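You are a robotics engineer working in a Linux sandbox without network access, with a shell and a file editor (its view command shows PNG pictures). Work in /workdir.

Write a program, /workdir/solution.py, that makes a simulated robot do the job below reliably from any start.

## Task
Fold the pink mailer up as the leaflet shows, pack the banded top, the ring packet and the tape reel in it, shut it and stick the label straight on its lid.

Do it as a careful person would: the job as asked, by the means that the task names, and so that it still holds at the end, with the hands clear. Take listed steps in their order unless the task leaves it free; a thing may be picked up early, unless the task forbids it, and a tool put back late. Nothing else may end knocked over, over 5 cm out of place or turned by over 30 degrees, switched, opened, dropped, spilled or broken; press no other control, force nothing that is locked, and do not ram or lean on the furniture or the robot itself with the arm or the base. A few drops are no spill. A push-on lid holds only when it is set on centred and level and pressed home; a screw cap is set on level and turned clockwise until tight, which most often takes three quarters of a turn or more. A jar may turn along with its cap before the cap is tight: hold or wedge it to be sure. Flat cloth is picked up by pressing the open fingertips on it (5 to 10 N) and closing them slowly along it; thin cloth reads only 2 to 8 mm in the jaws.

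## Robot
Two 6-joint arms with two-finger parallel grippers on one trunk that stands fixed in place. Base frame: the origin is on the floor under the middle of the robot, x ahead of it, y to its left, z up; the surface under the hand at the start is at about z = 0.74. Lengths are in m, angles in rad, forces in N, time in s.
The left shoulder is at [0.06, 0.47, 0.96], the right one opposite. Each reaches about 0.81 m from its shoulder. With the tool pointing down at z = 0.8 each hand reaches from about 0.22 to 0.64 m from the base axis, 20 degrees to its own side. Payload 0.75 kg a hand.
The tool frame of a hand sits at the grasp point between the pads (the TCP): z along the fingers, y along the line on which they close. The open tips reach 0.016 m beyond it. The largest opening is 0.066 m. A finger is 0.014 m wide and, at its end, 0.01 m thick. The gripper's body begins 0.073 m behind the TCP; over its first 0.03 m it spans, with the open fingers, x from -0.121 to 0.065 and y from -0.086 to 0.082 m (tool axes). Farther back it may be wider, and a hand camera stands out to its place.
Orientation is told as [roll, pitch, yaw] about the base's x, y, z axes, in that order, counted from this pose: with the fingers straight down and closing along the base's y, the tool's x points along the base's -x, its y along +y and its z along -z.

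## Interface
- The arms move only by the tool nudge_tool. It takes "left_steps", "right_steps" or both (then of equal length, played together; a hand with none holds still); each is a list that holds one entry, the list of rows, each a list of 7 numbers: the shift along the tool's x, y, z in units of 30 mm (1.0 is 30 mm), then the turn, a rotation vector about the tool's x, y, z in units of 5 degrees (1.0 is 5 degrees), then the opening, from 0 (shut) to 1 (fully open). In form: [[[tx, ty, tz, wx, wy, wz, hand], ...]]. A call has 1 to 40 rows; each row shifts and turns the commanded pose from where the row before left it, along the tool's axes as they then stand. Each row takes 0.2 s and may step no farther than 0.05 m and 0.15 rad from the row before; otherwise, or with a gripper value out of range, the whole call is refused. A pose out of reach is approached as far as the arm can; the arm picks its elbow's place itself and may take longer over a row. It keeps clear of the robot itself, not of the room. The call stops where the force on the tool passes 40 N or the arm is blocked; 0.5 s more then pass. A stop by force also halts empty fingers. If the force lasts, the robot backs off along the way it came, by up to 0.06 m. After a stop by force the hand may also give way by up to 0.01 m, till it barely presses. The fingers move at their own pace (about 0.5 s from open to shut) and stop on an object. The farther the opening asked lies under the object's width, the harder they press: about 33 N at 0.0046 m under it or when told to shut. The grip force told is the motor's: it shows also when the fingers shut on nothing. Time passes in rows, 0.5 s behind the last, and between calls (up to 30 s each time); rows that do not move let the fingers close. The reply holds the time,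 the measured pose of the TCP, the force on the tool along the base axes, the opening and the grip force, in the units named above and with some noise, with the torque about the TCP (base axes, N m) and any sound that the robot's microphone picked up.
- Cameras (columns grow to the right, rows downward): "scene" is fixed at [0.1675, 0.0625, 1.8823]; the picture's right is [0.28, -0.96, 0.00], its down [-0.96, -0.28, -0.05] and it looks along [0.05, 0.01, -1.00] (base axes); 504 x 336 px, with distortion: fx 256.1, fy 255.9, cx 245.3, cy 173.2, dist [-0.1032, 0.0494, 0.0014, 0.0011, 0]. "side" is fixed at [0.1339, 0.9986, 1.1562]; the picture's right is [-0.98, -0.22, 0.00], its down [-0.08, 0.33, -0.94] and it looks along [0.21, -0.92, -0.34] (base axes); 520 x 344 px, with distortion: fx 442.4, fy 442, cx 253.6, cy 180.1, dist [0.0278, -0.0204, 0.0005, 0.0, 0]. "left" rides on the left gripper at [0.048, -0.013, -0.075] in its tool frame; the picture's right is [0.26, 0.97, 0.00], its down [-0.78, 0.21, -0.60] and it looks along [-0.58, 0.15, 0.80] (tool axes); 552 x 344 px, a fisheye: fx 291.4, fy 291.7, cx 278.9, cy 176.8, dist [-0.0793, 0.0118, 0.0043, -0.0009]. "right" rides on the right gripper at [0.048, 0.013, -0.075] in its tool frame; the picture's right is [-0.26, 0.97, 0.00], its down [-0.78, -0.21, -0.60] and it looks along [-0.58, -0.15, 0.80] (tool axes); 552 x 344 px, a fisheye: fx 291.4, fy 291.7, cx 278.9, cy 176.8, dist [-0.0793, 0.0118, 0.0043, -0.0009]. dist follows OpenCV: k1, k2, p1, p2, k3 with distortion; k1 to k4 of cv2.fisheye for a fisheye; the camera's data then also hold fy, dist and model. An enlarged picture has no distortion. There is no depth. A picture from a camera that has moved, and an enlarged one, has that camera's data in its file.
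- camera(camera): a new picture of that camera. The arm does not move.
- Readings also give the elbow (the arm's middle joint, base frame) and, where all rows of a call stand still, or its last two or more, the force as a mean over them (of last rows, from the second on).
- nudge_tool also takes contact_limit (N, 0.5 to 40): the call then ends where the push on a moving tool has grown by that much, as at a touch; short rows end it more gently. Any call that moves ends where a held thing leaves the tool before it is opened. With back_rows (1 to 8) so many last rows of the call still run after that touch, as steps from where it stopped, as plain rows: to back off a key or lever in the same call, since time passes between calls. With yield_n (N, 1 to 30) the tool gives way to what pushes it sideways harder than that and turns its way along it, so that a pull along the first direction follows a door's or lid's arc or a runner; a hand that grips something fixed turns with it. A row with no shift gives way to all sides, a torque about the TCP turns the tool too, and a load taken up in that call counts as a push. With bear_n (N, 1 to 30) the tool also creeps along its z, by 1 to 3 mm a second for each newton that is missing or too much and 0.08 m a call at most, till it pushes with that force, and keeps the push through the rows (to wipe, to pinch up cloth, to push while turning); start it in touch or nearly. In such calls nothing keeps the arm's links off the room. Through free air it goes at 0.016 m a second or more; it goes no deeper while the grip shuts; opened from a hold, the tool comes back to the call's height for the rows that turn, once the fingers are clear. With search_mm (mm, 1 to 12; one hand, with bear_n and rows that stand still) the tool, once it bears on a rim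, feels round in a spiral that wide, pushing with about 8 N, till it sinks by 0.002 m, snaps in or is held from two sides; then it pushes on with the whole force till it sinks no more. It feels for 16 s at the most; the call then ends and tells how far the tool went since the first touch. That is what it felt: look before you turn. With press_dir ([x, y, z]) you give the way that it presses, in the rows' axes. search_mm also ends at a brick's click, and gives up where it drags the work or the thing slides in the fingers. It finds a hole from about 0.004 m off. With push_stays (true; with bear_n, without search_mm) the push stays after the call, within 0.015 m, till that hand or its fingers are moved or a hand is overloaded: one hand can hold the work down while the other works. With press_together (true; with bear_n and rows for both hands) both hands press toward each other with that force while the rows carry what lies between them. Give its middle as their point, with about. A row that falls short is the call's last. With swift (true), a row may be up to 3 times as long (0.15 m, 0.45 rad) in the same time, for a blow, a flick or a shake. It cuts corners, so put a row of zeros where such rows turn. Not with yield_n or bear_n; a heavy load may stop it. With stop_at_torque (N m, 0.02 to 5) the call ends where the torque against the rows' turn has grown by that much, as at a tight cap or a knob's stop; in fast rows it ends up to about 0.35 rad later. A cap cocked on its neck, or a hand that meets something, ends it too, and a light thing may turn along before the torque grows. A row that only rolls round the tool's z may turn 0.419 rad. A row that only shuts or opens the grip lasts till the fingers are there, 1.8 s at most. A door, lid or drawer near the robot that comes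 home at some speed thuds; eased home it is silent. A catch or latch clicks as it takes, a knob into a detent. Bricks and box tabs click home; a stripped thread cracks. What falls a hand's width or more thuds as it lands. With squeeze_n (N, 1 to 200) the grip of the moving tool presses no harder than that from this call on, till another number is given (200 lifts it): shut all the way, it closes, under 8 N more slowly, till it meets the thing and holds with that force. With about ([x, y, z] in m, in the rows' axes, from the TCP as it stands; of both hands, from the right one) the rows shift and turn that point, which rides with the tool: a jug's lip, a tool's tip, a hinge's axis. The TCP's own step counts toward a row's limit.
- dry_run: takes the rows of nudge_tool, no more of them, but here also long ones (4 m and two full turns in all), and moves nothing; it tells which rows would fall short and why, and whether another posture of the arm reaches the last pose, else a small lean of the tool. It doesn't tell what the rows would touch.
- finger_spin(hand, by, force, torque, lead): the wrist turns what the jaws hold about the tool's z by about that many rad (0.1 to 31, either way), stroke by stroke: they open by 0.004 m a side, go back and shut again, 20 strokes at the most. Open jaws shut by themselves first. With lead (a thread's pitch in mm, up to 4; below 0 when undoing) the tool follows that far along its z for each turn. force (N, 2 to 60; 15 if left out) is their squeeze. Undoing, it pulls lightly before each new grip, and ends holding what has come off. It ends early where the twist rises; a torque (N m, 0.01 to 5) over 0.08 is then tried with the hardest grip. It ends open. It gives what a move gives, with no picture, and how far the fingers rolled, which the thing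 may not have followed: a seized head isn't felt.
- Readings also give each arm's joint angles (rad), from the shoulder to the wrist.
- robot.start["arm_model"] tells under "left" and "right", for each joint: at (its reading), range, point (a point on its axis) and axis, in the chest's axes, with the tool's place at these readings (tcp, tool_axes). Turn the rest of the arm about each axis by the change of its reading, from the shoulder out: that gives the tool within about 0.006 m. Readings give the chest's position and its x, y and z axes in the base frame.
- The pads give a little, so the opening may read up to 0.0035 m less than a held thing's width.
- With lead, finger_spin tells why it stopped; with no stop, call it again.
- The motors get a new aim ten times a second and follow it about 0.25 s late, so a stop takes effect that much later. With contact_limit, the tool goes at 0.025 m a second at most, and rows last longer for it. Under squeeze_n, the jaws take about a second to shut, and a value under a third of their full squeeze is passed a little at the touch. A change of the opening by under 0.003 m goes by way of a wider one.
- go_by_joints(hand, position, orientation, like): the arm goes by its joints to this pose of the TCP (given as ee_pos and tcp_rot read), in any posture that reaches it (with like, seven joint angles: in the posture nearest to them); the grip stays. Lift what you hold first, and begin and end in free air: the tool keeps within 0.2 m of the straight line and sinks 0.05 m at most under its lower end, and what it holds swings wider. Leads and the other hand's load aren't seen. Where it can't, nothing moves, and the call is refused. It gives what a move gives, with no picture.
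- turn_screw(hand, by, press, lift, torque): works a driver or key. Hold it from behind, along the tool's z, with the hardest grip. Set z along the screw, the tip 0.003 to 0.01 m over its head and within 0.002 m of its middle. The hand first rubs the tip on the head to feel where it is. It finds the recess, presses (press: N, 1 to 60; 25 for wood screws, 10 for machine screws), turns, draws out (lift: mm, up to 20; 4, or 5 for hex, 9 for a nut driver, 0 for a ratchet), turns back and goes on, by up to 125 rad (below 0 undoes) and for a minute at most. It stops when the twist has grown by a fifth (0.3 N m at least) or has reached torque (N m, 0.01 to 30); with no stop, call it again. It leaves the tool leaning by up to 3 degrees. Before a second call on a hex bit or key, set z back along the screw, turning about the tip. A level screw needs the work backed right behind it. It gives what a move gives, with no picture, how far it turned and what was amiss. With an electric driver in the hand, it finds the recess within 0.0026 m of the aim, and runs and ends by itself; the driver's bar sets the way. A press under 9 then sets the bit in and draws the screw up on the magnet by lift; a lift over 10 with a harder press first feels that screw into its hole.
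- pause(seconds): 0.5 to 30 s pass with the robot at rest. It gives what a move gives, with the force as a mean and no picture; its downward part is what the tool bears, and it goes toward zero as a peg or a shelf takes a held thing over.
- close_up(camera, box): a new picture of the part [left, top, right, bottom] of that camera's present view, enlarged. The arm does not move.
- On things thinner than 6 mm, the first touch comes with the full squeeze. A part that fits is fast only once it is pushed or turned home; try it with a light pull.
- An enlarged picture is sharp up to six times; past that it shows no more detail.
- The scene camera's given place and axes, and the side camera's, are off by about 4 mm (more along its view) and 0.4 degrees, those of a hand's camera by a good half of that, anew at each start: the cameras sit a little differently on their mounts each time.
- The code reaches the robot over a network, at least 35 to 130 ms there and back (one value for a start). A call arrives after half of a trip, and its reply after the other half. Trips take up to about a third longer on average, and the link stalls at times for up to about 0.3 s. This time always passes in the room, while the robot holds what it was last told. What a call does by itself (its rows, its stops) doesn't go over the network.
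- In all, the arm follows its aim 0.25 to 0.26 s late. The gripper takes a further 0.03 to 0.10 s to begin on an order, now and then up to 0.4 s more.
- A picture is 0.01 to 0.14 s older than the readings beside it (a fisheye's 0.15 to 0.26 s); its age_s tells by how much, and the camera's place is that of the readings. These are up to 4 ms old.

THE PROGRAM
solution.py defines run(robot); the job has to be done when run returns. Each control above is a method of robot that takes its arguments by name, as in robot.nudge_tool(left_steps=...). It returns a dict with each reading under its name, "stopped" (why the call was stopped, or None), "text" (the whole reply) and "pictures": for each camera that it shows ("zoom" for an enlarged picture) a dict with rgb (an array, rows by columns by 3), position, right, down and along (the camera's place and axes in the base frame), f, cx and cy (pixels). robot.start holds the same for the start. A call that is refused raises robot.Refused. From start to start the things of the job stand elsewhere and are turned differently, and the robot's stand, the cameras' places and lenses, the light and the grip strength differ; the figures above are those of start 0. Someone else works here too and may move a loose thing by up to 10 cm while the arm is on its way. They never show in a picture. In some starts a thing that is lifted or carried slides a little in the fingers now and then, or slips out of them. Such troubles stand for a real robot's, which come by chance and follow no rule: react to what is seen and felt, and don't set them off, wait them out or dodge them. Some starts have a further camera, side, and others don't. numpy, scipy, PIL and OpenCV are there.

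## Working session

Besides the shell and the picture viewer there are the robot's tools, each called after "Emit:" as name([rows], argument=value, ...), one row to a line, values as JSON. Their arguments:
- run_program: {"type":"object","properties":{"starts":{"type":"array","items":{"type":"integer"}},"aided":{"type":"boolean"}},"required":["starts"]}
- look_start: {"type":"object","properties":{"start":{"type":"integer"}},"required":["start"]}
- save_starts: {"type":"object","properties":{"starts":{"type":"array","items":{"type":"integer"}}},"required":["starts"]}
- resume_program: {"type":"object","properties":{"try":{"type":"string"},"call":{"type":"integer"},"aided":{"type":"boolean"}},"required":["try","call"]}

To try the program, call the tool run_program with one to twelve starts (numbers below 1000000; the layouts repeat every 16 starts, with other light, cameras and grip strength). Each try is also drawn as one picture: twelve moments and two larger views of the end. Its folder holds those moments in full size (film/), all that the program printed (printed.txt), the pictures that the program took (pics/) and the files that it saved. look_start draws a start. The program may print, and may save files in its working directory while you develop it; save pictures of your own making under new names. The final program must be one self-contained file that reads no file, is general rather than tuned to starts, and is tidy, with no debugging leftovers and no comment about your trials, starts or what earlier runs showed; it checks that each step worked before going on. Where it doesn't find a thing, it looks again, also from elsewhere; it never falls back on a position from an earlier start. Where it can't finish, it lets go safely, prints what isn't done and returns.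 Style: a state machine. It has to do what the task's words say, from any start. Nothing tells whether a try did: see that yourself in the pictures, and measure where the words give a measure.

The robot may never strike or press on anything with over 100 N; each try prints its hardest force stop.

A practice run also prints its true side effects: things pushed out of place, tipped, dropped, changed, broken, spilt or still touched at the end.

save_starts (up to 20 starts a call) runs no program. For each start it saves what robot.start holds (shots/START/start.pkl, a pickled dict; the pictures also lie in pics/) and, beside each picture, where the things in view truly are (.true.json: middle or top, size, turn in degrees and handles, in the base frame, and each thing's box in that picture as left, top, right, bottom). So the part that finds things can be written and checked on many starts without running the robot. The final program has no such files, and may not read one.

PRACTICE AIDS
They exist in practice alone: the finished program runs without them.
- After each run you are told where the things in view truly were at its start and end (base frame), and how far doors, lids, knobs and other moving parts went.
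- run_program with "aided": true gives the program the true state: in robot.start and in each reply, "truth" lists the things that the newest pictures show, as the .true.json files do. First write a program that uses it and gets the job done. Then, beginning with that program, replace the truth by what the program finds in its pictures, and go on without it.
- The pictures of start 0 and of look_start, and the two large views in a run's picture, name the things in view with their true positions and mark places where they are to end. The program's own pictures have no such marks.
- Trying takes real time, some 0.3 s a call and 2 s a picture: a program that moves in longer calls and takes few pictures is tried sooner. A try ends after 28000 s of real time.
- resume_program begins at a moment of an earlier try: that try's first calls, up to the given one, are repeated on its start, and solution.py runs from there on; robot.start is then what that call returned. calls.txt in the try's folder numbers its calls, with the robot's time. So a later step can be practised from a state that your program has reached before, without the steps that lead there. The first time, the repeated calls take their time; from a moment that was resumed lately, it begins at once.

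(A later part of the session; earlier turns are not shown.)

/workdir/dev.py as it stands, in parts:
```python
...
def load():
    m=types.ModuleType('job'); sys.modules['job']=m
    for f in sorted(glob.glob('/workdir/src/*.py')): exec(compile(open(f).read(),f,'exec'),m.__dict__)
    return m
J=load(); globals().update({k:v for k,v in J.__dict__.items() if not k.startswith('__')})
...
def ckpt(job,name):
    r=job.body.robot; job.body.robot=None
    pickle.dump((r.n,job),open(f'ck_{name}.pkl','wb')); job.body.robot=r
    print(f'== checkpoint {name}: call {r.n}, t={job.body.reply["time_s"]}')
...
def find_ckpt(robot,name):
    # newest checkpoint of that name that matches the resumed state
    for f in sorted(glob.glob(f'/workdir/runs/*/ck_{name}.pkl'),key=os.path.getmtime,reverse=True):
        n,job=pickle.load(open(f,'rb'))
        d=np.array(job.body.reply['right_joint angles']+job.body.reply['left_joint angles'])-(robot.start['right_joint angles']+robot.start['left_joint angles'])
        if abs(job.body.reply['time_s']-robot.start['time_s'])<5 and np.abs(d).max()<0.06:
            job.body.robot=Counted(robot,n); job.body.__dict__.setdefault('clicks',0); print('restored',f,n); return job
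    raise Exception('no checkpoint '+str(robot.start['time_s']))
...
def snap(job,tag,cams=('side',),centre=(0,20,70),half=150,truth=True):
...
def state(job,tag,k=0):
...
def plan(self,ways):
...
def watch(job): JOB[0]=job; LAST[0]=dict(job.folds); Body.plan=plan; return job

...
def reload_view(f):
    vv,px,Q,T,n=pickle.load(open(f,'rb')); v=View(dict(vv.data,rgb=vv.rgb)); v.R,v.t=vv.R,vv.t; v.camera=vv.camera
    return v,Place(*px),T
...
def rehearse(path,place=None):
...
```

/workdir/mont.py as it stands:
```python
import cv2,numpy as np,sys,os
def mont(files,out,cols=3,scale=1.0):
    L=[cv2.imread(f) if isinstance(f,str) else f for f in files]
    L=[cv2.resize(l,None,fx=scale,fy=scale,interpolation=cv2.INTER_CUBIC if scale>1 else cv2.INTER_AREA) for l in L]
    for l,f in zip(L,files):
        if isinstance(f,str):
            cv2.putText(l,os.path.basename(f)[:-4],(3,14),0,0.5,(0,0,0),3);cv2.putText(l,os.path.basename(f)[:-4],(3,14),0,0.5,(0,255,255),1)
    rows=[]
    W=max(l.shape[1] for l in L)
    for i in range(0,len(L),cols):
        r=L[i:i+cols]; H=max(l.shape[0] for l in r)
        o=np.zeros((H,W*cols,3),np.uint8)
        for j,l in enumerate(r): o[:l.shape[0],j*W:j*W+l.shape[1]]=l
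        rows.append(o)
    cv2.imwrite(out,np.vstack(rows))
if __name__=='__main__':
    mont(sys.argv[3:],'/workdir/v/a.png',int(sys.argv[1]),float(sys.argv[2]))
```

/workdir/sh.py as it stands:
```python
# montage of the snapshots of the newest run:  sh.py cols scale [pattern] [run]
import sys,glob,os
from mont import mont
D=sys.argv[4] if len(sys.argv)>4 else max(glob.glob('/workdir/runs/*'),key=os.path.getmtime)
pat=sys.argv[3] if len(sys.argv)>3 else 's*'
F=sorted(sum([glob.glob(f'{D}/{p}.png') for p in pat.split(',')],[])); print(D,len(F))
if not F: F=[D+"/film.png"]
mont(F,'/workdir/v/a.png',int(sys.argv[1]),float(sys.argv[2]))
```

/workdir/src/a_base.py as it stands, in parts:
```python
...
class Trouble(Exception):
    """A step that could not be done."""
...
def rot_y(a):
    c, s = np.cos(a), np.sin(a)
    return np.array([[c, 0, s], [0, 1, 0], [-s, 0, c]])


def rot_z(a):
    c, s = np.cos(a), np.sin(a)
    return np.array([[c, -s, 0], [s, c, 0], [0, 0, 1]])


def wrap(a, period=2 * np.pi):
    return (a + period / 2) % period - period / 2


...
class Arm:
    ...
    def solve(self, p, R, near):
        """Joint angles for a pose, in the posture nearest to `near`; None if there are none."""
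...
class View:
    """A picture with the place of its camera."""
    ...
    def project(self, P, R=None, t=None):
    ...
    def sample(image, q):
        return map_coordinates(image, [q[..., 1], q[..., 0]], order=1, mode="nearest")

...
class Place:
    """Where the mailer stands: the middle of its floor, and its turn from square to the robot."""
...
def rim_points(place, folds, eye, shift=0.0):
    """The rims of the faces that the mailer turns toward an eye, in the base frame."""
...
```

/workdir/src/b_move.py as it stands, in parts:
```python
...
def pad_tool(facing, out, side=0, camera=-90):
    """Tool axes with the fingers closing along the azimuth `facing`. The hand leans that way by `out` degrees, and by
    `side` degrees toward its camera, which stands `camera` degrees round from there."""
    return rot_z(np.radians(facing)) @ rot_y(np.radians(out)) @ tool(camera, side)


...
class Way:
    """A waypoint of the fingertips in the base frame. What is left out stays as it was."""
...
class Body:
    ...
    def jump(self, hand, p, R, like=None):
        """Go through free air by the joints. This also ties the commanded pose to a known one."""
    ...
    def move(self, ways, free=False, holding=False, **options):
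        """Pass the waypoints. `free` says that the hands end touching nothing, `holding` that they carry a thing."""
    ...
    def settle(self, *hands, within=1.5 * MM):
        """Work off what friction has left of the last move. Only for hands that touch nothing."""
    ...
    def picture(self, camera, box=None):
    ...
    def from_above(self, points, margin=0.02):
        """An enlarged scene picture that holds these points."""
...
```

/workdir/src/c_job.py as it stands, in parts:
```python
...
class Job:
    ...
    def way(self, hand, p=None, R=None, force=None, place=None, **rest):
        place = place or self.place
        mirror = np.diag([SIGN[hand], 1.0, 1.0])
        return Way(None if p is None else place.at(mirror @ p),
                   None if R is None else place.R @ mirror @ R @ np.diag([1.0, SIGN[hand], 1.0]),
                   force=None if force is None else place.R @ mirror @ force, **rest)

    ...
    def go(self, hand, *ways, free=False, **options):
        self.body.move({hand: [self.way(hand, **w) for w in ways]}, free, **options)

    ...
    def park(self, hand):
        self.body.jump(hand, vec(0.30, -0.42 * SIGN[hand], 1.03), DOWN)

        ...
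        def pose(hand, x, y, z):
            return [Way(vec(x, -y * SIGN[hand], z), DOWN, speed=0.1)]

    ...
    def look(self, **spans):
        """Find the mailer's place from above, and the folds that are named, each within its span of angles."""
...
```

View /workdir/runs/067_start5/s15_end_side.png

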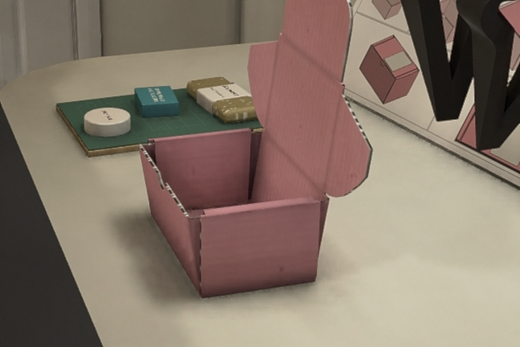

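View /workdir/runs/067_start5/s15_end_scene.png

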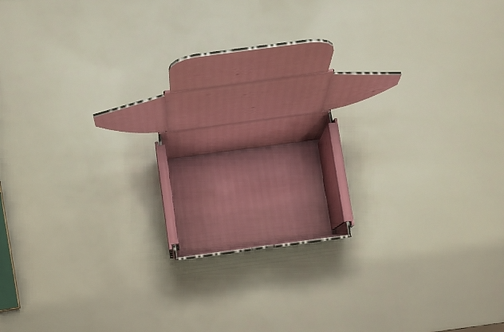

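View /workdir/runs/067_start5/film.png

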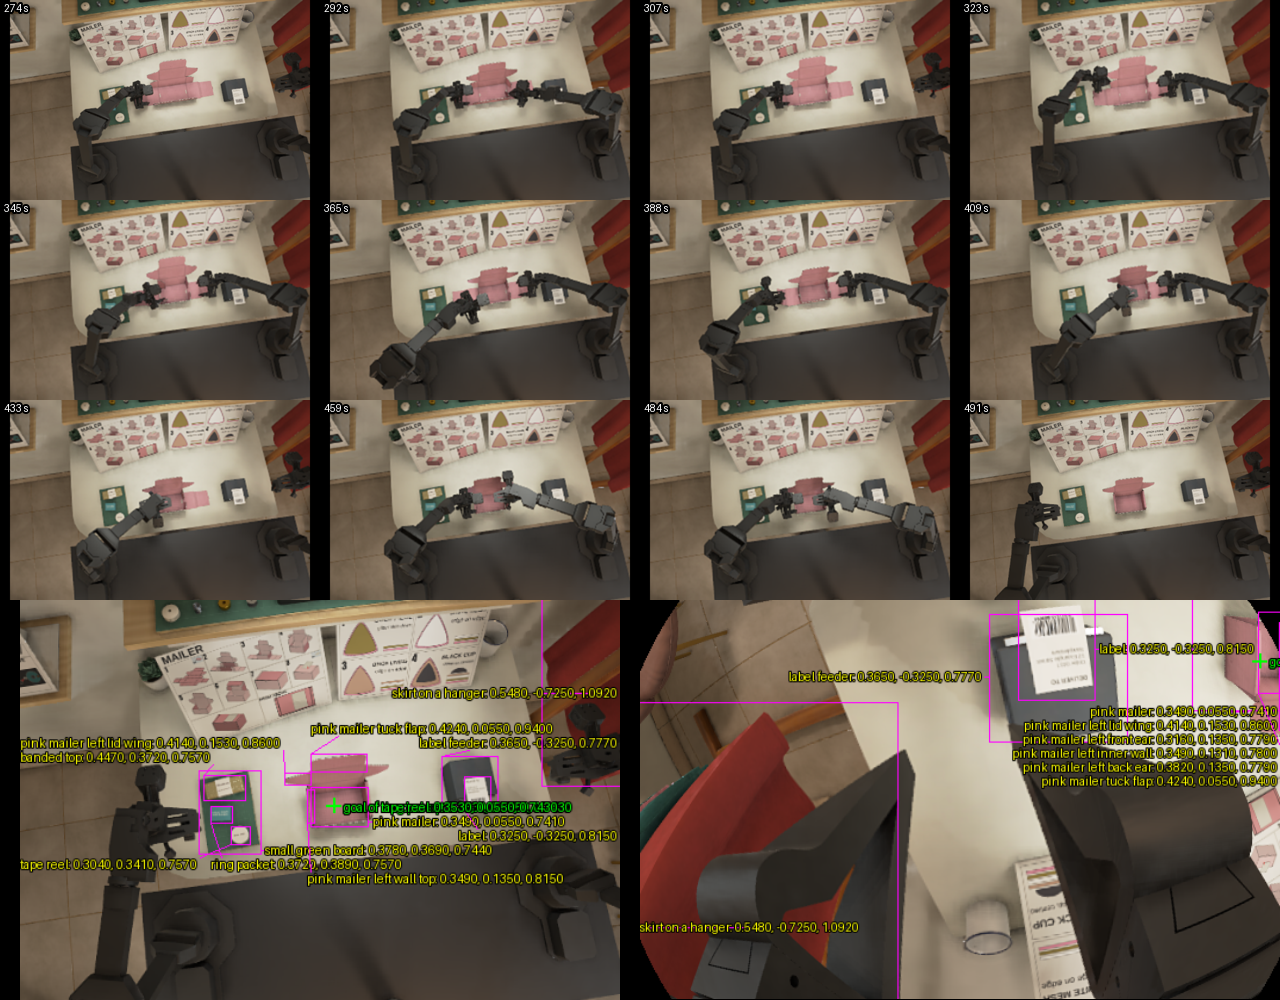

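```bash
cd /workdir; cat > solution.py <<'EOF'
import sys; sys.path.insert(0,'/workdir')
from stages import *
def keep(job,v,name):
    cv2.imwrite(f'k_{name}.png',v.rgb[:,:,::-1])
    vv=View.__new__(View); vv.__dict__={k:x for k,x in v.__dict__.items() if k not in('light','pink','evidence')}
    pickle.dump((vv,job.place.x,{h:(a.q,a.width) for h,a in job.arms.items()},dict(job.body.robot.truth),0),open(f'k_{name}.pkl','wb'))
def run(robot):
    job=watch(find_ckpt(robot,'right')); job.nocheck=1; b=job.body
    job.look(back=(50,95),front=(50,95)); state(job,'start',1)
    b.jump('left',vec(0.16,0.62,1.05),rot_z(0.9)@DOWN)
    keep(job,b.from_above(np.array([[x,y,0.76] for x in (0.2,0.6) for y in (0.2,0.66)]),0),'goods')
    keep(job,b.from_above(np.array([[x,y,0.8] for x in (0.22,0.48) for y in (-0.2,-0.52)]),0),'label')
    T=b.robot.truth
    for n in ('ring packet','tape reel','banded top'):
        c=np.array(T[n]['centre']); R=rot_z(np.radians(T[n]['yaw']+180))@DOWN
        b.jump('left',c+[0,0,0.10],R); keep(job,b.picture('left'),n.split()[1])
    job.park('left')
    c=np.array(T['label']['centre'])
    b.jump('right',c+[-0.02,0,0.10],DOWN); keep(job,b.picture('right'),'label1')
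    b.jump('right',c+[-0.06,0,0.05],rot_y(-0.3)@DOWN); keep(job,b.picture('right'),'label2')
    job.park('right')
    v=b.picture('side'); q=v.project(c); keep(job,b.picture('side',[q[0]-60,q[1]-40,q[0]+60,q[1]+40]),'label3')
    print(T['label'],T['label feeder'])
EOF
python3 - <<'EOF'
import json,numpy as np
for s in range(16):
    T={}
    for c in ('scene','side','left','right'):
        try: d=json.load(open(f'/workdir/shots/{s}/pics/000_{c}.true.json'))
        except Exception: continue
        for t in (d if isinstance(d,list) else d['things']): T[t['name']]=t
    print(s,' '.join('%s(%d,%d,%d|%d,%s)'%(n.split()[-1][:3],*(np.array(T[n]['centre'])*1000),T[n]['yaw'],T[n]['tilt']) for n in ('banded top','ring packet','tape reel','small green board','label') if n in T))
EOF
```

```text
0 top(398,374,757|-94,0) pac(309,486,748|176,0) ree(251,370,757|-98,0) lab(276,-337,815|-91,0)
1 top(451,558,748|163,0) pac(350,440,757|-98,0) ree(263,293,750|0,4) boa(355,420,744|-90,0) lab(329,-308,815|-92,0)
2 top(423,333,757|-91,0) pac(350,359,757|-103,0) ree(276,321,757|-95,0) lab(274,-375,815|-90,0)
3 top(421,354,757|-90,0) pac(439,490,748|-4,0) ree(275,341,757|-94,0) boa(352,360,744|-94,0) lab(324,-325,815|-90,0)
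4 top(434,316,757|-83,0) pac(358,332,757|-95,0) ree(291,283,757|-87,0) boa(364,312,744|-87,0) lab(328,-437,815|-89,0)
5 top(447,372,757|-83,0) pac(372,389,757|-95,0) ree(304,341,757|-87,0) boa(378,369,744|-87,0) lab(325,-325,815|-90,0)
6 top(478,328,757|-102,0) pac(412,368,757|-114,0) ree(332,345,757|-106,0) boa(411,348,744|-106,0) lab(325,-375,815|-90,0)
7 top(418,318,757|-94,0) pac(347,349,757|-106,0) ree(271,314,757|-98,0) boa(349,328,744|-98,0) lab(275,-375,815|-90,0)
8 top(469,357,757|-84,0) pac(395,529,748|124,0) ree(325,326,757|-88,0) boa(399,354,744|-88,0) lab(326,-347,815|-88,0)
9 top(426,525,754|14,12) pac(505,423,757|-113,0) ree(426,398,757|-105,0) lab(375,-325,815|-90,0)
10 top(422,396,757|-81,0) pac(268,511,748|-83,0) ree(279,359,757|-85,0) boa(352,390,744|-85,0) lab(274,-325,815|-90,0)
11 top(537,413,754|-3,13) pac(422,336,757|-95,0) ree(354,288,757|-87,0) boa(428,316,744|-87,0) lab(325,-364,815|-91,0)
12 top(413,353,757|-89,0) pac(278,512,748|108,0) ree(267,335,757|-93,0) boa(343,356,744|-93,0) lab(274,-325,815|-90,0)
13 top(424,330,757|-87,0) pac(349,351,757|-99,0) ree(279,306,757|-91,0) boa(354,331,744|-91,0) lab(274,-425,815|-90,0)
14 top(425,420,757|-86,0) pac(468,588,748|168,0) ree(261,298,750|-71,4) lab(325,-275,815|-90,0)
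15 top(475,413,757|-85,0) pac(474,567,748|-56,0) ree(330,386,757|-89,0) boa(405,412,744|-89,0) lab(374,-275,815|-90,0)
```

Emit:
resume_program(try="067_start5", call=247, aided=true)

```text
start 5: the program ran to its end; ended at 505 s after 18 calls; force stops 0; side effects: none; picture: runs/068_start5/film.png
truly, at the start (base frame, m): pink mailer middle [0.334, 0.048, 0.741], turned -101.0 degrees; banded top middle [0.447, 0.372, 0.757], turned -83.0 degrees; pink mailer inside top [0.338, 0.047, 0.743], turned -101.0 degrees; ring packet middle [0.372, 0.389, 0.757], turned -95.0 degrees; tape reel middle [0.304, 0.341, 0.757], turned -87.0 degrees; label middle [0.325, -0.325, 0.815], turned -90.0 degrees; small green board middle [0.378, 0.369, 0.744], turned -87.0 degrees; pink mailer left inner wall middle [0.373, 0.243, 0.741], turned to 0.0 degrees (shut 90.0, open 0.0); pink mailer left wall top middle [0.365, 0.205, 0.741], turned to 0.0 degrees (shut 90.0, open 0.0); pink mailer right outer wall middle [0.31, -0.07, 0.741], turned to -0.0 degrees (shut 90.0, open 0.0); pink mailer right front ear middle [0.232, -0.035, 0.741], turned to -0.0 degrees (shut 90.0, open 0.0); pink mailer right wall top middle [0.302, -0.109, 0.741], turned to 0.0 degrees (shut 90.0, open 0.0); pink mailer front wall middle [0.25, 0.065, 0.741], turned to -0.0 degrees (shut 90.0, open 0.0); pink mailer left outer wall middle [0.357, 0.166, 0.741], turned to -0.0 degrees (shut 90.0, open 0.0); pink mailer right back ear middle [0.396, -0.068, 0.741], turned to 0.0 degrees (shut 90.0, open 0.0); pink mailer right inner wall middle [0.295, -0.147, 0.741], turned to 0.0 degrees (shut 90.0, open 0.0)
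truly, at the end (base frame, m): pink mailer middle [0.356, 0.056, 0.741], turned -89.0 degrees; banded top middle [0.447, 0.372, 0.757], turned -83.0 degrees; pink mailer inside top [0.36, 0.056, 0.743], turned -89.0 degrees; ring packet middle [0.372, 0.389, 0.757], turned -95.0 degrees; tape reel middle [0.304, 0.341, 0.757], turned -87.0 degrees; label middle [0.325, -0.325, 0.815], turned -90.0 degrees; label feeder middle [0.365, -0.325, 0.777], turned -90.0 degrees; small green board middle [0.378, 0.369, 0.744], turned -87.0 degrees; pink mailer left lid wing middle [0.421, 0.155, 0.859], turned to 1.3 degrees (shut 90.0, open 0.0); pink mailer left wall top middle [0.355, 0.136, 0.815], turned to 79.6 degrees (shut 90.0, open 0.0); pink mailer left front ear middle [0.322, 0.136, 0.779], turned to 89.4 degrees (shut 90.0, open 0.0); pink mailer left inner wall middle [0.355, 0.132, 0.78], turned to 99.8 degrees (shut 90.0, open 0.0); skirt on a hanger middle [0.548, -0.725, 1.092], turned -178.0 degrees; pink mailer left back ear middle [0.388, 0.136, 0.779], turned to 89.4 degrees (shut 90.0, open 0.0); pink mailer tuck flap middle [0.434, 0.057, 0.94], turned to 0.0 degrees (shut 90.0, open 0.0); pink mailer lid middle [0.423, 0.056, 0.861], turned to 1.0 degrees (shut 90.0, open 0.0)
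truly, parts that move: pink mailer left inner wall turns from 90 (shut) to 0 (open) degrees: 0 at the start, 0 to 110.1 on the way, 99.8 at the end; pink mailer left wall top turns from 90 (shut) to 0 (open) degrees: 0 at the start, -1.3 to 81.3 on the way, 79.6 at the end; pink mailer right outer wall turns from 90 (shut) to 0 (open) degrees: -0 at the start, -0.8 to 89.9 on the way, 89.6 at the end; pink mailer right front ear turns from 90 (shut) to 0 (open) degrees: -0 at the start, -1.1 to 144.6 on the way, 89.4 at the end; pink mailer right wall top turns from 90 (shut) to 0 (open) degrees: 0 at the start, 0 to 84.7 on the way, 79.6 at the end; pink mailer front wall turns from 90 (shut) to 0 (open) degrees: -0 at the start, -0 to 92.2 on the way, 81 at the end; pink mailer left outer wall turns from 90 (shut) to 0 (open) degrees: -0 at the start, -0.1 to 90.5 on the way, 89.6 at the end; pink mailer right back ear turns from 90 (shut) to 0 (open) degrees: 0 at the start, -1.1 to 150.5 on the way, 89.4 at the end
restored /workdir/runs/067_start5/ck_right.pkl 247
  look [6.7 0.9 0.6] 400 {'back': '82.3+-0.1', 'front': '82.7+-0.3'}
[248] start:   LBE=89 LFE=89 LIW=100 LOW=90 LWT=80 ltab u75.7 w1.5 | box [-6 -6  1] yaw 1.0 tilt 0
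{'name': 'label', 'centre': [0.325, -0.325, 0.815], 'size': [0.06, 0.085, 0.0], 'yaw': -90.0, 'tilt': 0, 'foot_top_z': [0.814, 0.816], 'n': 265} {'name': 'label feeder', 'centre': [0.365, -0.325, 0.777], 'size': [0.12, 0.118, 0.075], 'yaw': -90.0, 'tilt': 0, 'foot_top_z': [0.74, 0.815], 'n': 265}
```

```bash
cd /workdir; grep -h "over\|look\|70:" runs/056_start5/printed.txt | head -20; python3 sh.py 3 0.8 'k_*'
```

```text
  look [0.8 5.8 2.1] 249 {'back': '27.5+-0.7'}
  look [ 1.8 -5.5 -1.7] 279 {'back': '85.3+-0.1', 'front': '14.1+-2.8'}
  look [-8.3 -1.9 -0.5] 208 {}
  look [ 0.1 -0.6  0. ] 148 {'front': '15.9+-0.7'}
  look [ 2.5 -0.2  1.2] 377 {'back': '75.0+-0.1', 'front': '78.5+-0.2'}
  look [ 2.4 -1.1 -0.3] 404 {'back': '77.6+-0.1', 'front': '78.9+-0.2'}
  look [1.8 1.5 0.9] 270 {}
/workdir/runs/068_start5 8
```

View /workdir/v/a.png

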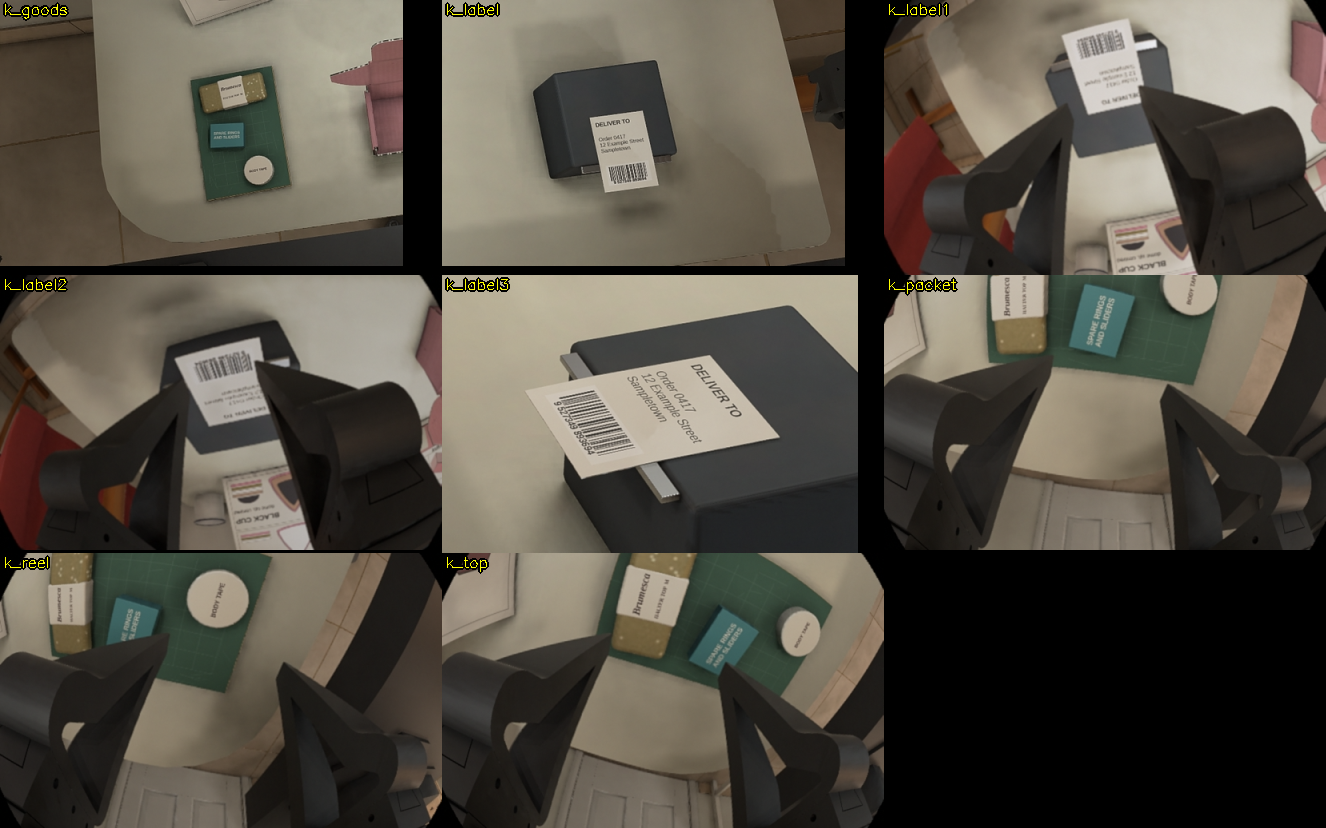

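```bash
cd /workdir; cat > an9.py <<'EOF'
from dev import *
def truth(s):
    T={}
    for c in ('scene','side','left','right'):
        try: d=json.load(open(f'/workdir/shots/{s}/pics/000_{c}.true.json'))
        except Exception: continue
        for t in (d if isinstance(d,list) else d['things']): T[t['name']]=t
    return T
if __name__=='__main__':
  for s in range(16):
    T=truth(s); st=pickle.load(open(f'shots/{s}/start.pkl','rb')); v=View(st['pictures']['scene'])
    def col(P):
        q=v.project(np.array(P,float).reshape(-1,3)); return np.median(np.stack([v.sample(v.rgb[...,k].astype(float),q) for k in range(3)],-1),0)
    def on(n,pts):
        t=T[n]; return col(np.array(t['centre'])+np.array([(a,b,8) for a,b in pts])*MM@rot_z(np.radians(t['yaw'])).T)
    g=np.array([(x,y,0.74) for x in np.arange(0.22,0.58,0.01) for y in np.arange(-0.5,0.55,0.01)]); q=v.project(g)
    C=np.stack([v.sample(v.rgb[...,k].astype(float),q) for k in range(3)],-1); L=C.mean(1); pk=(C[:,0]-C[:,1])/(L+20)
    tb=np.median(C[(L>90)&(pk<0.12)],0)
    f=lambda c:'%4d %4d %4d'%tuple(np.round(100*np.log(np.array([c.mean()/tb.mean(),c[0]/c[1]/tb[0]*tb[1],c[2]/c[1]/tb[2]*tb[1]]))))
    print(s,tb.astype(int),'| gold',f(on('banded top',[(a,b) for a in(-42,-35,35,42) for b in(-10,0,10)])),'| teal',f(on('ring packet',[(a,b) for a in(-18,18) for b in(-12,12)])),'| reel',f(on('tape reel',[(a,b) for a in(-10,0,10) for b in(-10,10)])),'| lab',f(on('label',[(a,b) for a in(-15,0,15) for b in(-10,0,10)])))
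  for n in ('goods','packet','top'):
    v,pl,T=reload_view(f'runs/068_start5/k_{n}.pkl')
    def col(P):
        q=v.project(np.array(P,float).reshape(-1,3)); return np.median(np.stack([v.sample(v.rgb[...,k].astype(float),q) for k in range(3)],-1),0)
    tb=col([(0.37,0.52,0.74),(0.3,0.5,0.74),(0.37,0.22,0.74)])
    print(n,tb,'| gold',f(on('banded top',[(a,b) for a in(-42,-35,35,42) for b in(-10,0,10)])),'| teal',f(on('ring packet',[(a,b) for a in(-18,18) for b in(-12,12)])),'| reel',f(on('tape reel',[(a,b) for a in(-10,0,10) for b in(-10,10)])),'| board',f(col([(0.32,0.43,0.75),(0.33,0.44,0.75),(0.37,0.29,0.75)])))
EOF
python3 an9.py
```

```text
0 [199 196 188] | gold  -27    6  -22 | teal  -74  -36    3 | reel   -2    2   -1 | lab    2    0    3
1 [209 202 192] | gold -128    6   -2 | teal  -64  -44    8 | reel   -1    3    2 | lab   12   -1    4
2 [203 188 173] | gold  -46   12  -28 | teal  -77  -36    3 | reel  -13    5   -1 | lab    6   -1    4
3 [170 163 155] | gold -103   -4   11 | teal  -43  -29    7 | reel    3    2    1 | lab -132    3    1
4 [198 193 186] | gold  -38    9  -24 | teal  -59  -39    7 | reel   -8    2    1 | lab -120    4    4
5 [184 176 153] | gold  -37    7  -23 | teal  -54  -46   10 | reel   12    0    4 | lab   12   -1    7
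6 [200 188 175] | gold  -34    7  -22 | teal  -78  -50    9 | reel    1    2    1 | lab   16   -2    5
7 [204 186 164] | gold  -23    8  -23 | teal  -54  -29    8 | reel  -60   -2    9 | lab   25   -4    9
8 [184 174 160] | gold  -41    6  -18 | teal -144    3    3 | reel   -1    1    0 | lab   13   -2    7
9 [222 211 191] | gold -165    8   -2 | teal  -68  -44    6 | reel    5    0    3 | lab    9   -2    6
10 [216 203 189] | gold  -27   10  -25 | teal  -52  -15    1 | reel    4    0    2 | lab    4    0    3
11 [176 164 146] | gold  -90    6  -12 | teal  -38  -45   13 | reel   14   -1    5 | lab  -97    0    8
12 [204 186 169] | gold  -36    9  -23 | teal  -71  -34    6 | reel    0    2    1 | lab -116    3    4
13 [225 216 203] | gold  -33   10  -27 | teal  -43  -39    5 | reel    7    1    0 | lab   -3    0    2
14 [206 197 186] | gold  -45    4  -12 | teal  -46  -43    9 | reel   18   -1    3 | lab -101    2    3
15 [174 174 170] | gold  -31    5  -22 | teal  -38  -24    5 | reel    8    0    2 | lab   12   -1    5
goods [136.106 128.658 108.658] | gold  -30    7  -24 | teal  -71  -53   13 | reel   11    2    4 | board  -67  -35   -5
packet [136.606 125.212 104.976] | gold   26    0    0 | teal  -52  -48    8 | reel   30   -1    7 | board  -46  -37   -5
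top [125.035 115.     95.035] | gold  -18    9  -26 | teal  -51  -45    8 | reel   29    1    6 | board -132   -1    6
```

```bash
cd /workdir; cat > src/a_goods.py <<'EOF'


# ---------------------------------------------------------------- the goods and the label

GOODS = {"banded top": (115, 50, 17), "ring packet": (58, 42, 16), "tape reel": (50, 50, 16)}


class Plan:
    """A picture laid flat at some height, as lightness, redness and blueness relative to the table's."""

    def __init__(self, view, low, high, z, cell):
        self.xs, self.ys = (np.arange(a, b, cell) for a, b in zip(low, high))
        self.cell = cell / MM
        points = np.stack(np.meshgrid(self.xs, self.ys, [z], indexing="ij"), -1)[:, :, 0]
        q = view.project(points)
        self.seen = view.inside(q) & ((points - view.t) @ view.R[:, 2] > 0.02)
        r, g, b = np.log(cv2.GaussianBlur(view.rgb.astype(np.float32), (0, 0), 0.9) + 4).transpose(2, 0, 1)
        channels = (r + g + b) / 3, r - g, b - g
        table = (view.light > 0.6 * np.percentile(view.light, 90)) & (np.abs(r - g - 0.04) < 0.12)
        self.light, self.red, self.blue = (view.sample(c - np.median(c[table]), q) for c in channels)

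    def response(self, evidence, pattern):
        return cv2.filter2D((evidence * self.seen).astype(np.float32), -1, pattern.astype(np.float32),
                            borderType=cv2.BORDER_CONSTANT)

    def grid(self, reach, yaw=0.0):
        """The cells of a pattern in mm, along and across a direction."""
        steps = np.arange(-int(reach / self.cell), int(reach / self.cell) + 1) * self.cell
        x, y = np.meshgrid(steps, steps, indexing="ij")
        return x * np.cos(yaw) + y * np.sin(yaw), y * np.cos(yaw) - x * np.sin(yaw)

    def peak(self, score):
        i, j = np.unravel_index(score.argmax(), score.shape)
        return float(score[i, j]), self.xs[i], self.ys[j]

    def rectangle(self, evidence, length, width, gap=0):
        """The best (score, x, y, yaw) for a rectangle of evidence with none round it nor in a gap across its middle."""
        def attempt(yaw):
            along, across = np.abs(self.grid(np.hypot(length, width) / 2 + 10, yaw))
            out = np.maximum(along - length / 2, across - width / 2)
            inside = ramp(-np.maximum(out, gap / 2 - along if gap else out), -self.cell / 2, self.cell / 2)
            return *self.peak(self.response(evidence, (inside - (1 - inside) * (out < 8)) / inside.sum())), yaw

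        best = max(attempt(yaw) for yaw in np.radians(np.arange(0, 180, 8)))
        return max(attempt(best[3] + step) for step in np.radians(np.arange(-5, 5.1, 1)))

    def disc(self, evidence, diameter):
        """The best (score, x, y, 0) for a disc of evidence that is lighter than what is round it."""
        x, y = self.grid(diameter / 2 + 6)
        radius = np.hypot(x, y) + 1e-6
        rim, inside = ramp(np.abs(radius - diameter / 2), 2.5, 1), radius < diameter / 2 - 2
        slope = np.gradient(cv2.GaussianBlur(self.light, (0, 0), 1.2 / self.cell), self.cell)
        steep = np.hypot(*slope) + 0.01
        edge = -sum(self.response(s / steep, rim * d / radius / rim.sum()) for s, d in zip(slope, (x, y)))
        return *self.peak(edge * self.response(evidence, inside / inside.sum())), 0.0


def ramp(x, zero, one):
    return np.clip((x - zero) / (one - zero), 0, 1)


def find_good(view, name, low, high, z, cell=0.002):
    """Where one of the goods lies between two corners, and its turn; None if it does not show."""
    plan, (length, width, _) = Plan(view, low, high, z, cell), GOODS[name]
    if name == "banded top":
        gold = ramp(plan.blue, -0.09, -0.16) * ramp(plan.red, 0.24, 0.18) * ramp(plan.red, -0.12, -0.05)
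        found = plan.rectangle(gold * ramp(plan.light, -1.2, -0.9), length, width, gap=42)
    elif name == "ring packet":
        found = plan.rectangle(ramp(plan.blue, 0.01, 0.05) * ramp(plan.red, -0.08, -0.18), length, width)
    else:
        white = ramp(plan.light, -0.4, -0.2) * ramp(np.abs(plan.red), 0.14, 0.09) * ramp(plan.blue, -0.12, -0.07)
        found = plan.disc(white, width)
    find_good.score = found[0]
    return vec(*found[1:]) if found[0] > 0.35 else None
EOF
cat > t7.py <<'EOF'
from an9 import *
import time
def show(v,T,z=0.754,low=(0.19,0.15),high=(0.62,0.7),cell=0.002,names=GOODS):
    s=''
    for n in names:
        t0=time.time(); f=find_good(v,n,low,high,z,cell); t=T[n]
        s+=' | %s %.2f '%(n.split()[1][:3],find_good.score)+('None' if f is None else '%4d %4d %4d'%(*((f[:2]-t['centre'][:2])/MM),np.degrees(wrap(f[2]-np.radians(t['yaw']),np.pi))))
    return s+' %.2fs'%(time.time()-t0)
if __name__=='__main__':
  for s in range(16):
    st=pickle.load(open(f'shots/{s}/start.pkl','rb')); print(s,show(View(st['pictures']['scene']),truth(s)))
  for n in ('goods','packet','reel','top'):
    v,pl,T=reload_view(f'runs/068_start5/k_{n}.pkl'); print(n,show(v,T,0.754 if n=='goods' else 0.76))
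EOF
python3 t7.py
```

```text
0  | top 0.71    4   14    0 | pac 0.84    3   10   -2 | ree 0.86    3   14  -81 0.06s
1  | top 0.14 None | pac 0.88    2   12    0 | ree 0.64    1   11    0 0.08s
2  | top 0.75  -12   -2    0 | pac 0.90   -9   -2    0 | ree 0.91   -9   -4  -85 0.09s
3  | top 0.15 None | pac 0.70    1    8    4 | ree 0.88    5    7  -86 0.07s
4  | top 0.76   12    6    0 | pac 0.72   14    6   -1 | ree 0.90   13    5   86 0.07s
5  | top 0.79    3   -7    0 | pac 0.84    4   -8    0 | ree 0.90    4   -6   86 0.07s
6  | top 0.63    8   14    0 | pac 0.82    8   16    0 | ree 0.91    6   17  -74 0.08s
7  | top 0.48    6   -5    4 | pac 0.75    7    0   68 | ree 0.72  153   -3  -81 0.08s
8  | top 0.46    5    0    0 | pac 0.00 None | ree 0.90    9    0   88 0.06s
9  | top 0.25 None | pac 0.89    9   13    0 | ree 0.82   10   12  -74 0.05s
10  | top 0.73    8   -3    0 | pac 0.87    8  -10    1 | ree 0.87    9   -6   85 0.06s
11  | top 0.39    1    3    3 | pac 0.72    2    0    0 | ree 0.90    2    2   86 0.06s
12  | top 0.70   -2    5    0 | pac 0.88   -5    2    0 | ree 0.89   -2    3  -86 0.06s
13  | top 0.49    2   -1    1 | pac 0.71    7    9  -84 | ree 0.89    3   -3  -89 0.07s
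14  | top 0.43    0   76    1 | pac 0.88    4   -3    0 | ree 0.66  175  120   71 0.06s
15  | top 0.83   -6    0    0 | pac 0.82   -5   -6   -3 | ree 0.89   -5    0   89 0.06s
goods  | top 0.89   11   -7    0 | pac 0.88   10   -6   -1 | ree 0.95   10   -6   86 0.06s
packet  | top 0.45    9   -5   -1 | pac 0.89   10   -4    0 | ree 0.47   10   -4   86 0.06s
reel  | top 0.75    9   -3   -1 | pac 0.73   10  -10   -6 | ree 0.95    8   -4   86 0.07s
top  | top 0.65   13   -3    0 | pac 0.81   14   -6   -6 | ree 0.91   10   -4   86 0.07s
```

```bash
cd /workdir; cat >> src/b_move.py <<'EOF'


def body_clearance(p, R, points):
    """How far (mm) some points are from the gripper's rail, camera and bracket."""
    local = (points - p) @ R / MM
    return min(np.linalg.norm(np.maximum(0, np.maximum(low - local, local - high)), axis=1).min()
               for low, high in np.array([((-30, -86, -117), (30, 86, -89)), ((35, -30, -115), (66, 30, -88)),
                                          ((-121, -25, -160), (-35, 25, -113))]))


BASE_EDGE = np.array([(x, y, 0.833) for x in (0.10, 0.12, 0.14, 0.16, 0.18) for y in np.arange(-0.7, 0.7, 0.02)])
EOF
cat >> src/c_job.py <<'EOF'

    # -- packing

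    def search(self, name):
        """Look over the table for one of the goods."""
        self.body.jump("left", vec(0.16, 0.62, 1.05), rot_z(0.9) @ DOWN)
        for low, high in (((0.19, self.place.x[1] + 0.09), (0.62, 0.72)), ((0.19, -0.45), (0.62, 0.3))):
            view = self.body.from_above(np.array([(x, y, TABLE) for x, y in (low, high, (low[0], high[1]), (high[0], low[1]))]), 0)
            spot = find_good(view, name, low, high, TABLE + 0.014)
            if spot is not None:
                return spot
        return None

    def grasp_turn(self, name, spot, posture):
        """The turn of the left hand over a thing that keeps it clear of the room and is nearest to a posture."""
        arm, p = self.arms["left"], vec(*spot[:2], TABLE + 0.004)
        room = np.r_[BASE_EDGE, rim_points(self.place, self.folds, self.body.scene.t)]
        options = []
        for yaw in spot[2] + np.radians(np.arange(0, 360, 15 if name == "tape reel" else 180)):
            R = rot_z(yaw) @ DOWN
            q = arm.solve(p, R, posture)
            if q is not None and abs(q[5]) < 2.85:
                options.append((abs(q[5] - posture[5]) + max(0, 25 - body_clearance(p, R, room)) / 3, yaw, q))
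        if not options:
            raise Trouble("the %s is out of reach" % name)
        return min(options, key=lambda option: option[0])[1:]

    def pick(self, name, spot, posture):
        """Look at a thing from above with the hand's camera, feel for what it lies on, and lift it."""
        body, arm, width = self.body, self.arms["left"], GOODS[name][1] * MM
        yaw, q = self.grasp_turn(name, spot, posture)
        R, grip = rot_z(yaw) @ DOWN, min(1, (width + 0.013) / 0.066)
        tilted = R @ rot_y(np.radians(-20))
        body.jump("left", vec(*spot[:2], 0.94) - tilted @ vec(0.048, 0, -0.091), tilted, q)
        seen = find_good(body.picture("left"), name, spot[:2] - 0.09, spot[:2] + 0.09, TABLE + 0.02, MM)
        print("  seen", name, spot, seen, round(find_good.score, 2))
        if seen is None or np.linalg.norm(seen[:2] - spot[:2]) > 0.02:
            return False
        if name != "tape reel":
            R = rot_z(yaw + wrap(seen[2] - yaw, np.pi)) @ DOWN
        body.move({"left": [Way(vec(*seen[:2], 0.82), R, grip), Way(vec(*seen[:2], 0.778), speed=0.05)]}, free=True)
        body.settle("left")
        body.move({"left": [Way(vec(*seen[:2], TABLE - 0.002), speed=0.04)]})
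        floor = arm.pose()[0][2]
        print("  floor", round(floor, 4))
        snap(self, "down", ("left",))
        if floor < TABLE + 0.014:
            body.move({"left": [Way(vec(*seen[:2], floor + 0.003), rows=2), Way(grip=0, rows=4), Way(rows=2)]}, squeeze_n=200)
        held = abs(arm.width - width) < 0.008
        print("  width", arm.width)
        body.move({"left": [Way(grip=0 if held else grip), Way(vec(*seen[:2], 0.885))]}, holding=held)
        return held and abs(arm.width - width) < 0.008

    def pack(self, name):
        """Pick one of the goods up and lay it in the mailer, on top of those before it."""
        p, R, near = {"banded top": (vec(0, 9, 42), pad_tool(-90, 20, 0, -90), vec(1, 0.5, 1.5, 0, 1, -1)),
                      "ring packet": (vec(0, 6, 25), pad_tool(0, 0, -12, 90), vec(1, 0.5, 1.5, 0, 1, -2.5)),
                      "tape reel": (vec(0, 6, 41), pad_tool(0, 0, -12, 90), vec(1, 0.5, 1.5, 0, 1, -2.5))}[name]
        arm, release, over = self.arms["left"], self.way("left", p, R), p - (125 - p[2]) * R[:, 2]
        posture = arm.solve(release.p, release.R, near)
        spot = self.search(name)
        if spot is None or not self.pick(name, spot, posture):
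            return False
        self.go("left", dict(p=vec(200, -40, 145), R=R, speed=0.1), dict(p=over), holding=True)
        self.body.settle("left")
        self.go("left", dict(p=p, speed=0.05), holding=True)
        snap(self, "in", ("side", "left"))
        self.go("left", dict(grip=(arm.width + 0.009) / 0.066, rows=3), dict(rows=2), dict(p=over, speed=0.06),
                dict(p=vec(200, -40, 145), speed=0.12), free=True)
        return True
EOF
cat >> stages.py <<'EOF'
def packed(job):
    for n in GOODS:
        print(n,job.pack(n))
    job.park('left'); job.look(back=(50,95),front=(50,95)); snap(job,'packed',('scene',))
EOF
cat > r.py <<'EOF'
from stages import *
from an9 import truth
import stages
for s in range(16):
    T=truth(s); job=rehearse('runs/067_start5/ck_right.pkl',Place(0.355,0.03,0)); stages.snap=J.snap=stages.state=lambda *a,**k:None
    job.body.picture=lambda *a:None; job.body.from_above=lambda *a:None
    def fg(v,n,*a): return vec(*T[n]['centre'][:2],np.radians(T[n]['yaw']))
    fg.score=1; J.find_good=fg; J.print=lambda *a:None
    call=job.body.call
    def c2(name,**a):
        r=call(name,**a); arm=job.arms['left']
        if arm.grip==0: arm.width=0.046
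        return r
    job.body.call=c2
    job.arms['left'].grip=1; job.nocheck=s not in (5,11)
    for n in GOODS:
        try: r=job.pack(n)
        except Trouble as e: print(s,n,e)
EOF
python3 r.py
```

```text
  [8] left q [ 1.09  0.72  1.41 -0.4   0.88  2.9 ] reach 0.497
  [8] left q [ 1.09  0.72  1.41 -0.4   0.88  2.9 ] reach 0.497
  [8] left q [ 1.09  0.72  1.41 -0.4   0.88  2.9 ] reach 0.497
  [8] left q [ 1.09  0.72  1.41 -0.4   0.88  2.9 ] reach 0.497
  [8] left q [ 1.09  0.72  1.41 -0.4   0.88  2.9 ] reach 0.497
  [8] left q [ 1.09  0.72  1.41 -0.4   0.88  2.9 ] reach 0.497
  [8] left q [ 1.09  0.72  1.41 -0.4   0.88  2.9 ] reach 0.497
  [8] left q [ 1.09  0.72  1.41 -0.4   0.88  2.9 ] reach 0.497
  [8] left q [ 1.09  0.72  1.41 -0.4   0.88  2.9 ] reach 0.497
  [9] left q [ 1.09  0.72  1.41 -0.4   0.88  2.9 ] reach 0.497
  [8] left q [ 1.09  0.72  1.41 -0.4   0.88  2.9 ] reach 0.497
  [8] left q [ 1.09  0.72  1.41 -0.4   0.88  2.9 ] reach 0.497
  [8] left q [ 1.09  0.72  1.41 -0.4   0.88  2.9 ] reach 0.497
  [8] left q [ 1.09  0.72  1.41 -0.4   0.88  2.9 ] reach 0.497
  [8] left q [ 1.09  0.72  1.41 -0.4   0.88  2.9 ] reach 0.497
  [8] left q [ 1.09  0.72  1.41 -0.4   0.88  2.9 ] reach 0.497
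```

```bash
cd /workdir; sed -i 's/pad_tool(-90, 20, 0, -90), vec(1, 0.5, 1.5, 0, 1, -1))/pad_tool(-90, 20, 0, 90), vec(1, 0.5, 1.5, 0, 1, 0))/' src/c_job.py; python3 r.py; cat > solution.py <<'EOF'
import sys; sys.path.insert(0,'/workdir')
from stages import *
def run(robot):
    job=watch(find_ckpt(robot,'right')); job.look(back=(50,95),front=(50,95))
    packed(job); ckpt(job,'packed')
EOF
```

```text
(no output)
```

Emit:
resume_program(try="067_start5", call=247, aided=true)

```text
start 5: the program ran to its end; ended at 510 s after 16 calls; force stops 0; side effects: none; picture: runs/069_start5/film.png
truly, at the start (base frame, m): pink mailer middle [0.334, 0.048, 0.741], turned -101.0 degrees; banded top middle [0.447, 0.372, 0.757], turned -83.0 degrees; pink mailer inside top [0.338, 0.047, 0.743], turned -101.0 degrees; ring packet middle [0.372, 0.389, 0.757], turned -95.0 degrees; tape reel middle [0.304, 0.341, 0.757], turned -87.0 degrees; label middle [0.325, -0.325, 0.815], turned -90.0 degrees; small green board middle [0.378, 0.369, 0.744], turned -87.0 degrees; pink mailer left inner wall middle [0.373, 0.243, 0.741], turned to 0.0 degrees (shut 90.0, open 0.0); pink mailer left wall top middle [0.365, 0.205, 0.741], turned to 0.0 degrees (shut 90.0, open 0.0); pink mailer right outer wall middle [0.31, -0.07, 0.741], turned to -0.0 degrees (shut 90.0, open 0.0); pink mailer right front ear middle [0.232, -0.035, 0.741], turned to -0.0 degrees (shut 90.0, open 0.0); pink mailer right wall top middle [0.302, -0.109, 0.741], turned to 0.0 degrees (shut 90.0, open 0.0); pink mailer front wall middle [0.25, 0.065, 0.741], turned to -0.0 degrees (shut 90.0, open 0.0); pink mailer left outer wall middle [0.357, 0.166, 0.741], turned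 to -0.0 degrees (shut 90.0, open 0.0); pink mailer right back ear middle [0.396, -0.068, 0.741], turned to 0.0 degrees (shut 90.0, open 0.0); pink mailer right inner wall middle [0.295, -0.147, 0.741], turned to 0.0 degrees (shut 90.0, open 0.0)
truly, at the end (base frame, m): pink mailer middle [0.356, 0.056, 0.741], turned -89.0 degrees; banded top middle [0.447, 0.372, 0.757], turned -83.0 degrees; pink mailer inside top [0.36, 0.056, 0.743], turned -89.0 degrees; ring packet middle [0.372, 0.389, 0.757], turned -95.0 degrees; tape reel middle [0.304, 0.341, 0.757], turned -87.0 degrees; label middle [0.325, -0.325, 0.815], turned -90.0 degrees; label feeder middle [0.365, -0.325, 0.777], turned -90.0 degrees; small green board middle [0.378, 0.369, 0.744], turned -87.0 degrees; pink mailer left lid wing middle [0.421, 0.155, 0.859], turned to 1.3 degrees (shut 90.0, open 0.0); pink mailer left wall top middle [0.355, 0.136, 0.815], turned to 79.6 degrees (shut 90.0, open 0.0); pink mailer left front ear middle [0.322, 0.136, 0.779], turned to 89.4 degrees (shut 90.0, open 0.0); pink mailer left outer wall middle [0.355, 0.139, 0.778], turned to 89.6 degrees (shut 90.0, open 0.0); pink mailer left inner wall middle [0.355, 0.132, 0.78], turned to 99.8 degrees (shut 90.0, open 0.0); skirt on a hanger middle [0.548, -0.725, 1.092], turned -178.0 degrees; pink mailer left back ear middle [0.388, 0.136, 0.779], turned to 89.4 degrees (shut 90.0, open 0.0); pink mailer tuck flap middle [0.434, 0.057, 0.94], turned to 0.0 degrees (shut 90.0, open 0.0)
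truly, parts that move: pink mailer left inner wall turns from 90 (shut) to 0 (open) degrees: 0 at the start, 0 to 99.8 on the way, 99.8 at the end; pink mailer left wall top turns from 90 (shut) to 0 (open) degrees: 0 at the start, 0 to 79.6 on the way, 79.6 at the end; pink mailer right outer wall turns from 90 (shut) to 0 (open) degrees: -0 at the start, -0 to -0 on the way, -0 at the end; pink mailer right front ear turns from 90 (shut) to 0 (open) degrees: -0 at the start, -0 to -0 on the way, -0 at the end; pink mailer right wall top turns from 90 (shut) to 0 (open) degrees: 0 at the start, 0 to 0 on the way, 0 at the end; pink mailer front wall turns from 90 (shut) to 0 (open) degrees: -0 at the start, -0 to 81 on the way, 81 at the end; pink mailer left outer wall turns from 90 (shut) to 0 (open) degrees: -0 at the start, -0 to 89.6 on the way, 89.6 at the end; pink mailer right back ear turns from 90 (shut) to 0 (open) degrees: 0 at the start, 0 to 0 on the way, 0 at the end
restored /workdir/runs/067_start5/ck_right.pkl 247
  look [7.1 0.8 0.7] 393 {'back': '82.5+-0.1', 'front': '82.7+-0.3'}
  seen banded top [0.458 0.364 1.676] None 0.0
banded top False
  seen ring packet [0.382 0.382 1.484] None 0.0
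ring packet False
  seen tape reel [0.314 0.334 0.   ] None 0.06
tape reel False
  look [ 0.3 -0.   0. ] 380 {'back': '82.5+-0.1', 'front': '82.8+-0.3'}
[263] 01 packed:   LBE=89 LFE=89 LIW=100 LOW=90 LWT=80 ltab u75.7 w1.5 | box [-6 -7  1] yaw 1.0 tilt 0
== checkpoint packed: call 263, t=509.6
```

```bash
cd /workdir; ls runs/069_start5/pics; python3 sh.py 3 0.6 'pics/*left'
```

```text
294_zoom.json
294_zoom.png
295_zoom.json
295_zoom.png
297_zoom.json
297_zoom.png
299_left.json
299_left.png
301_zoom.json
301_zoom.png
303_left.json
303_left.png
305_zoom.json
305_zoom.png
307_left.json
307_left.png
309_zoom.json
309_zoom.png
310_zoom.json
310_zoom.png
/workdir/runs/069_start5 3
```

View /workdir/v/a.png

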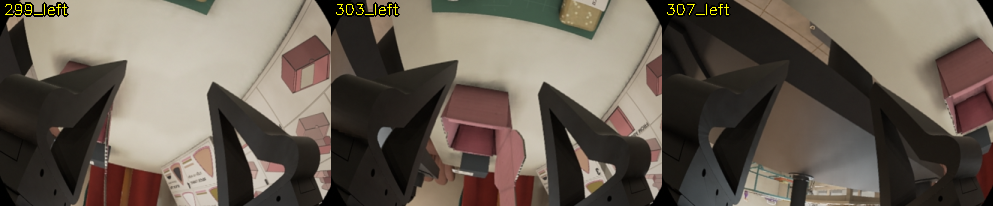

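```bash
cd /workdir; sed -i 's/tilted = R @ rot_y(np.radians(-20))/tilted = R @ rot_y(np.radians(20))/' src/c_job.py; python3 r.py
```

```text
(no output)
```

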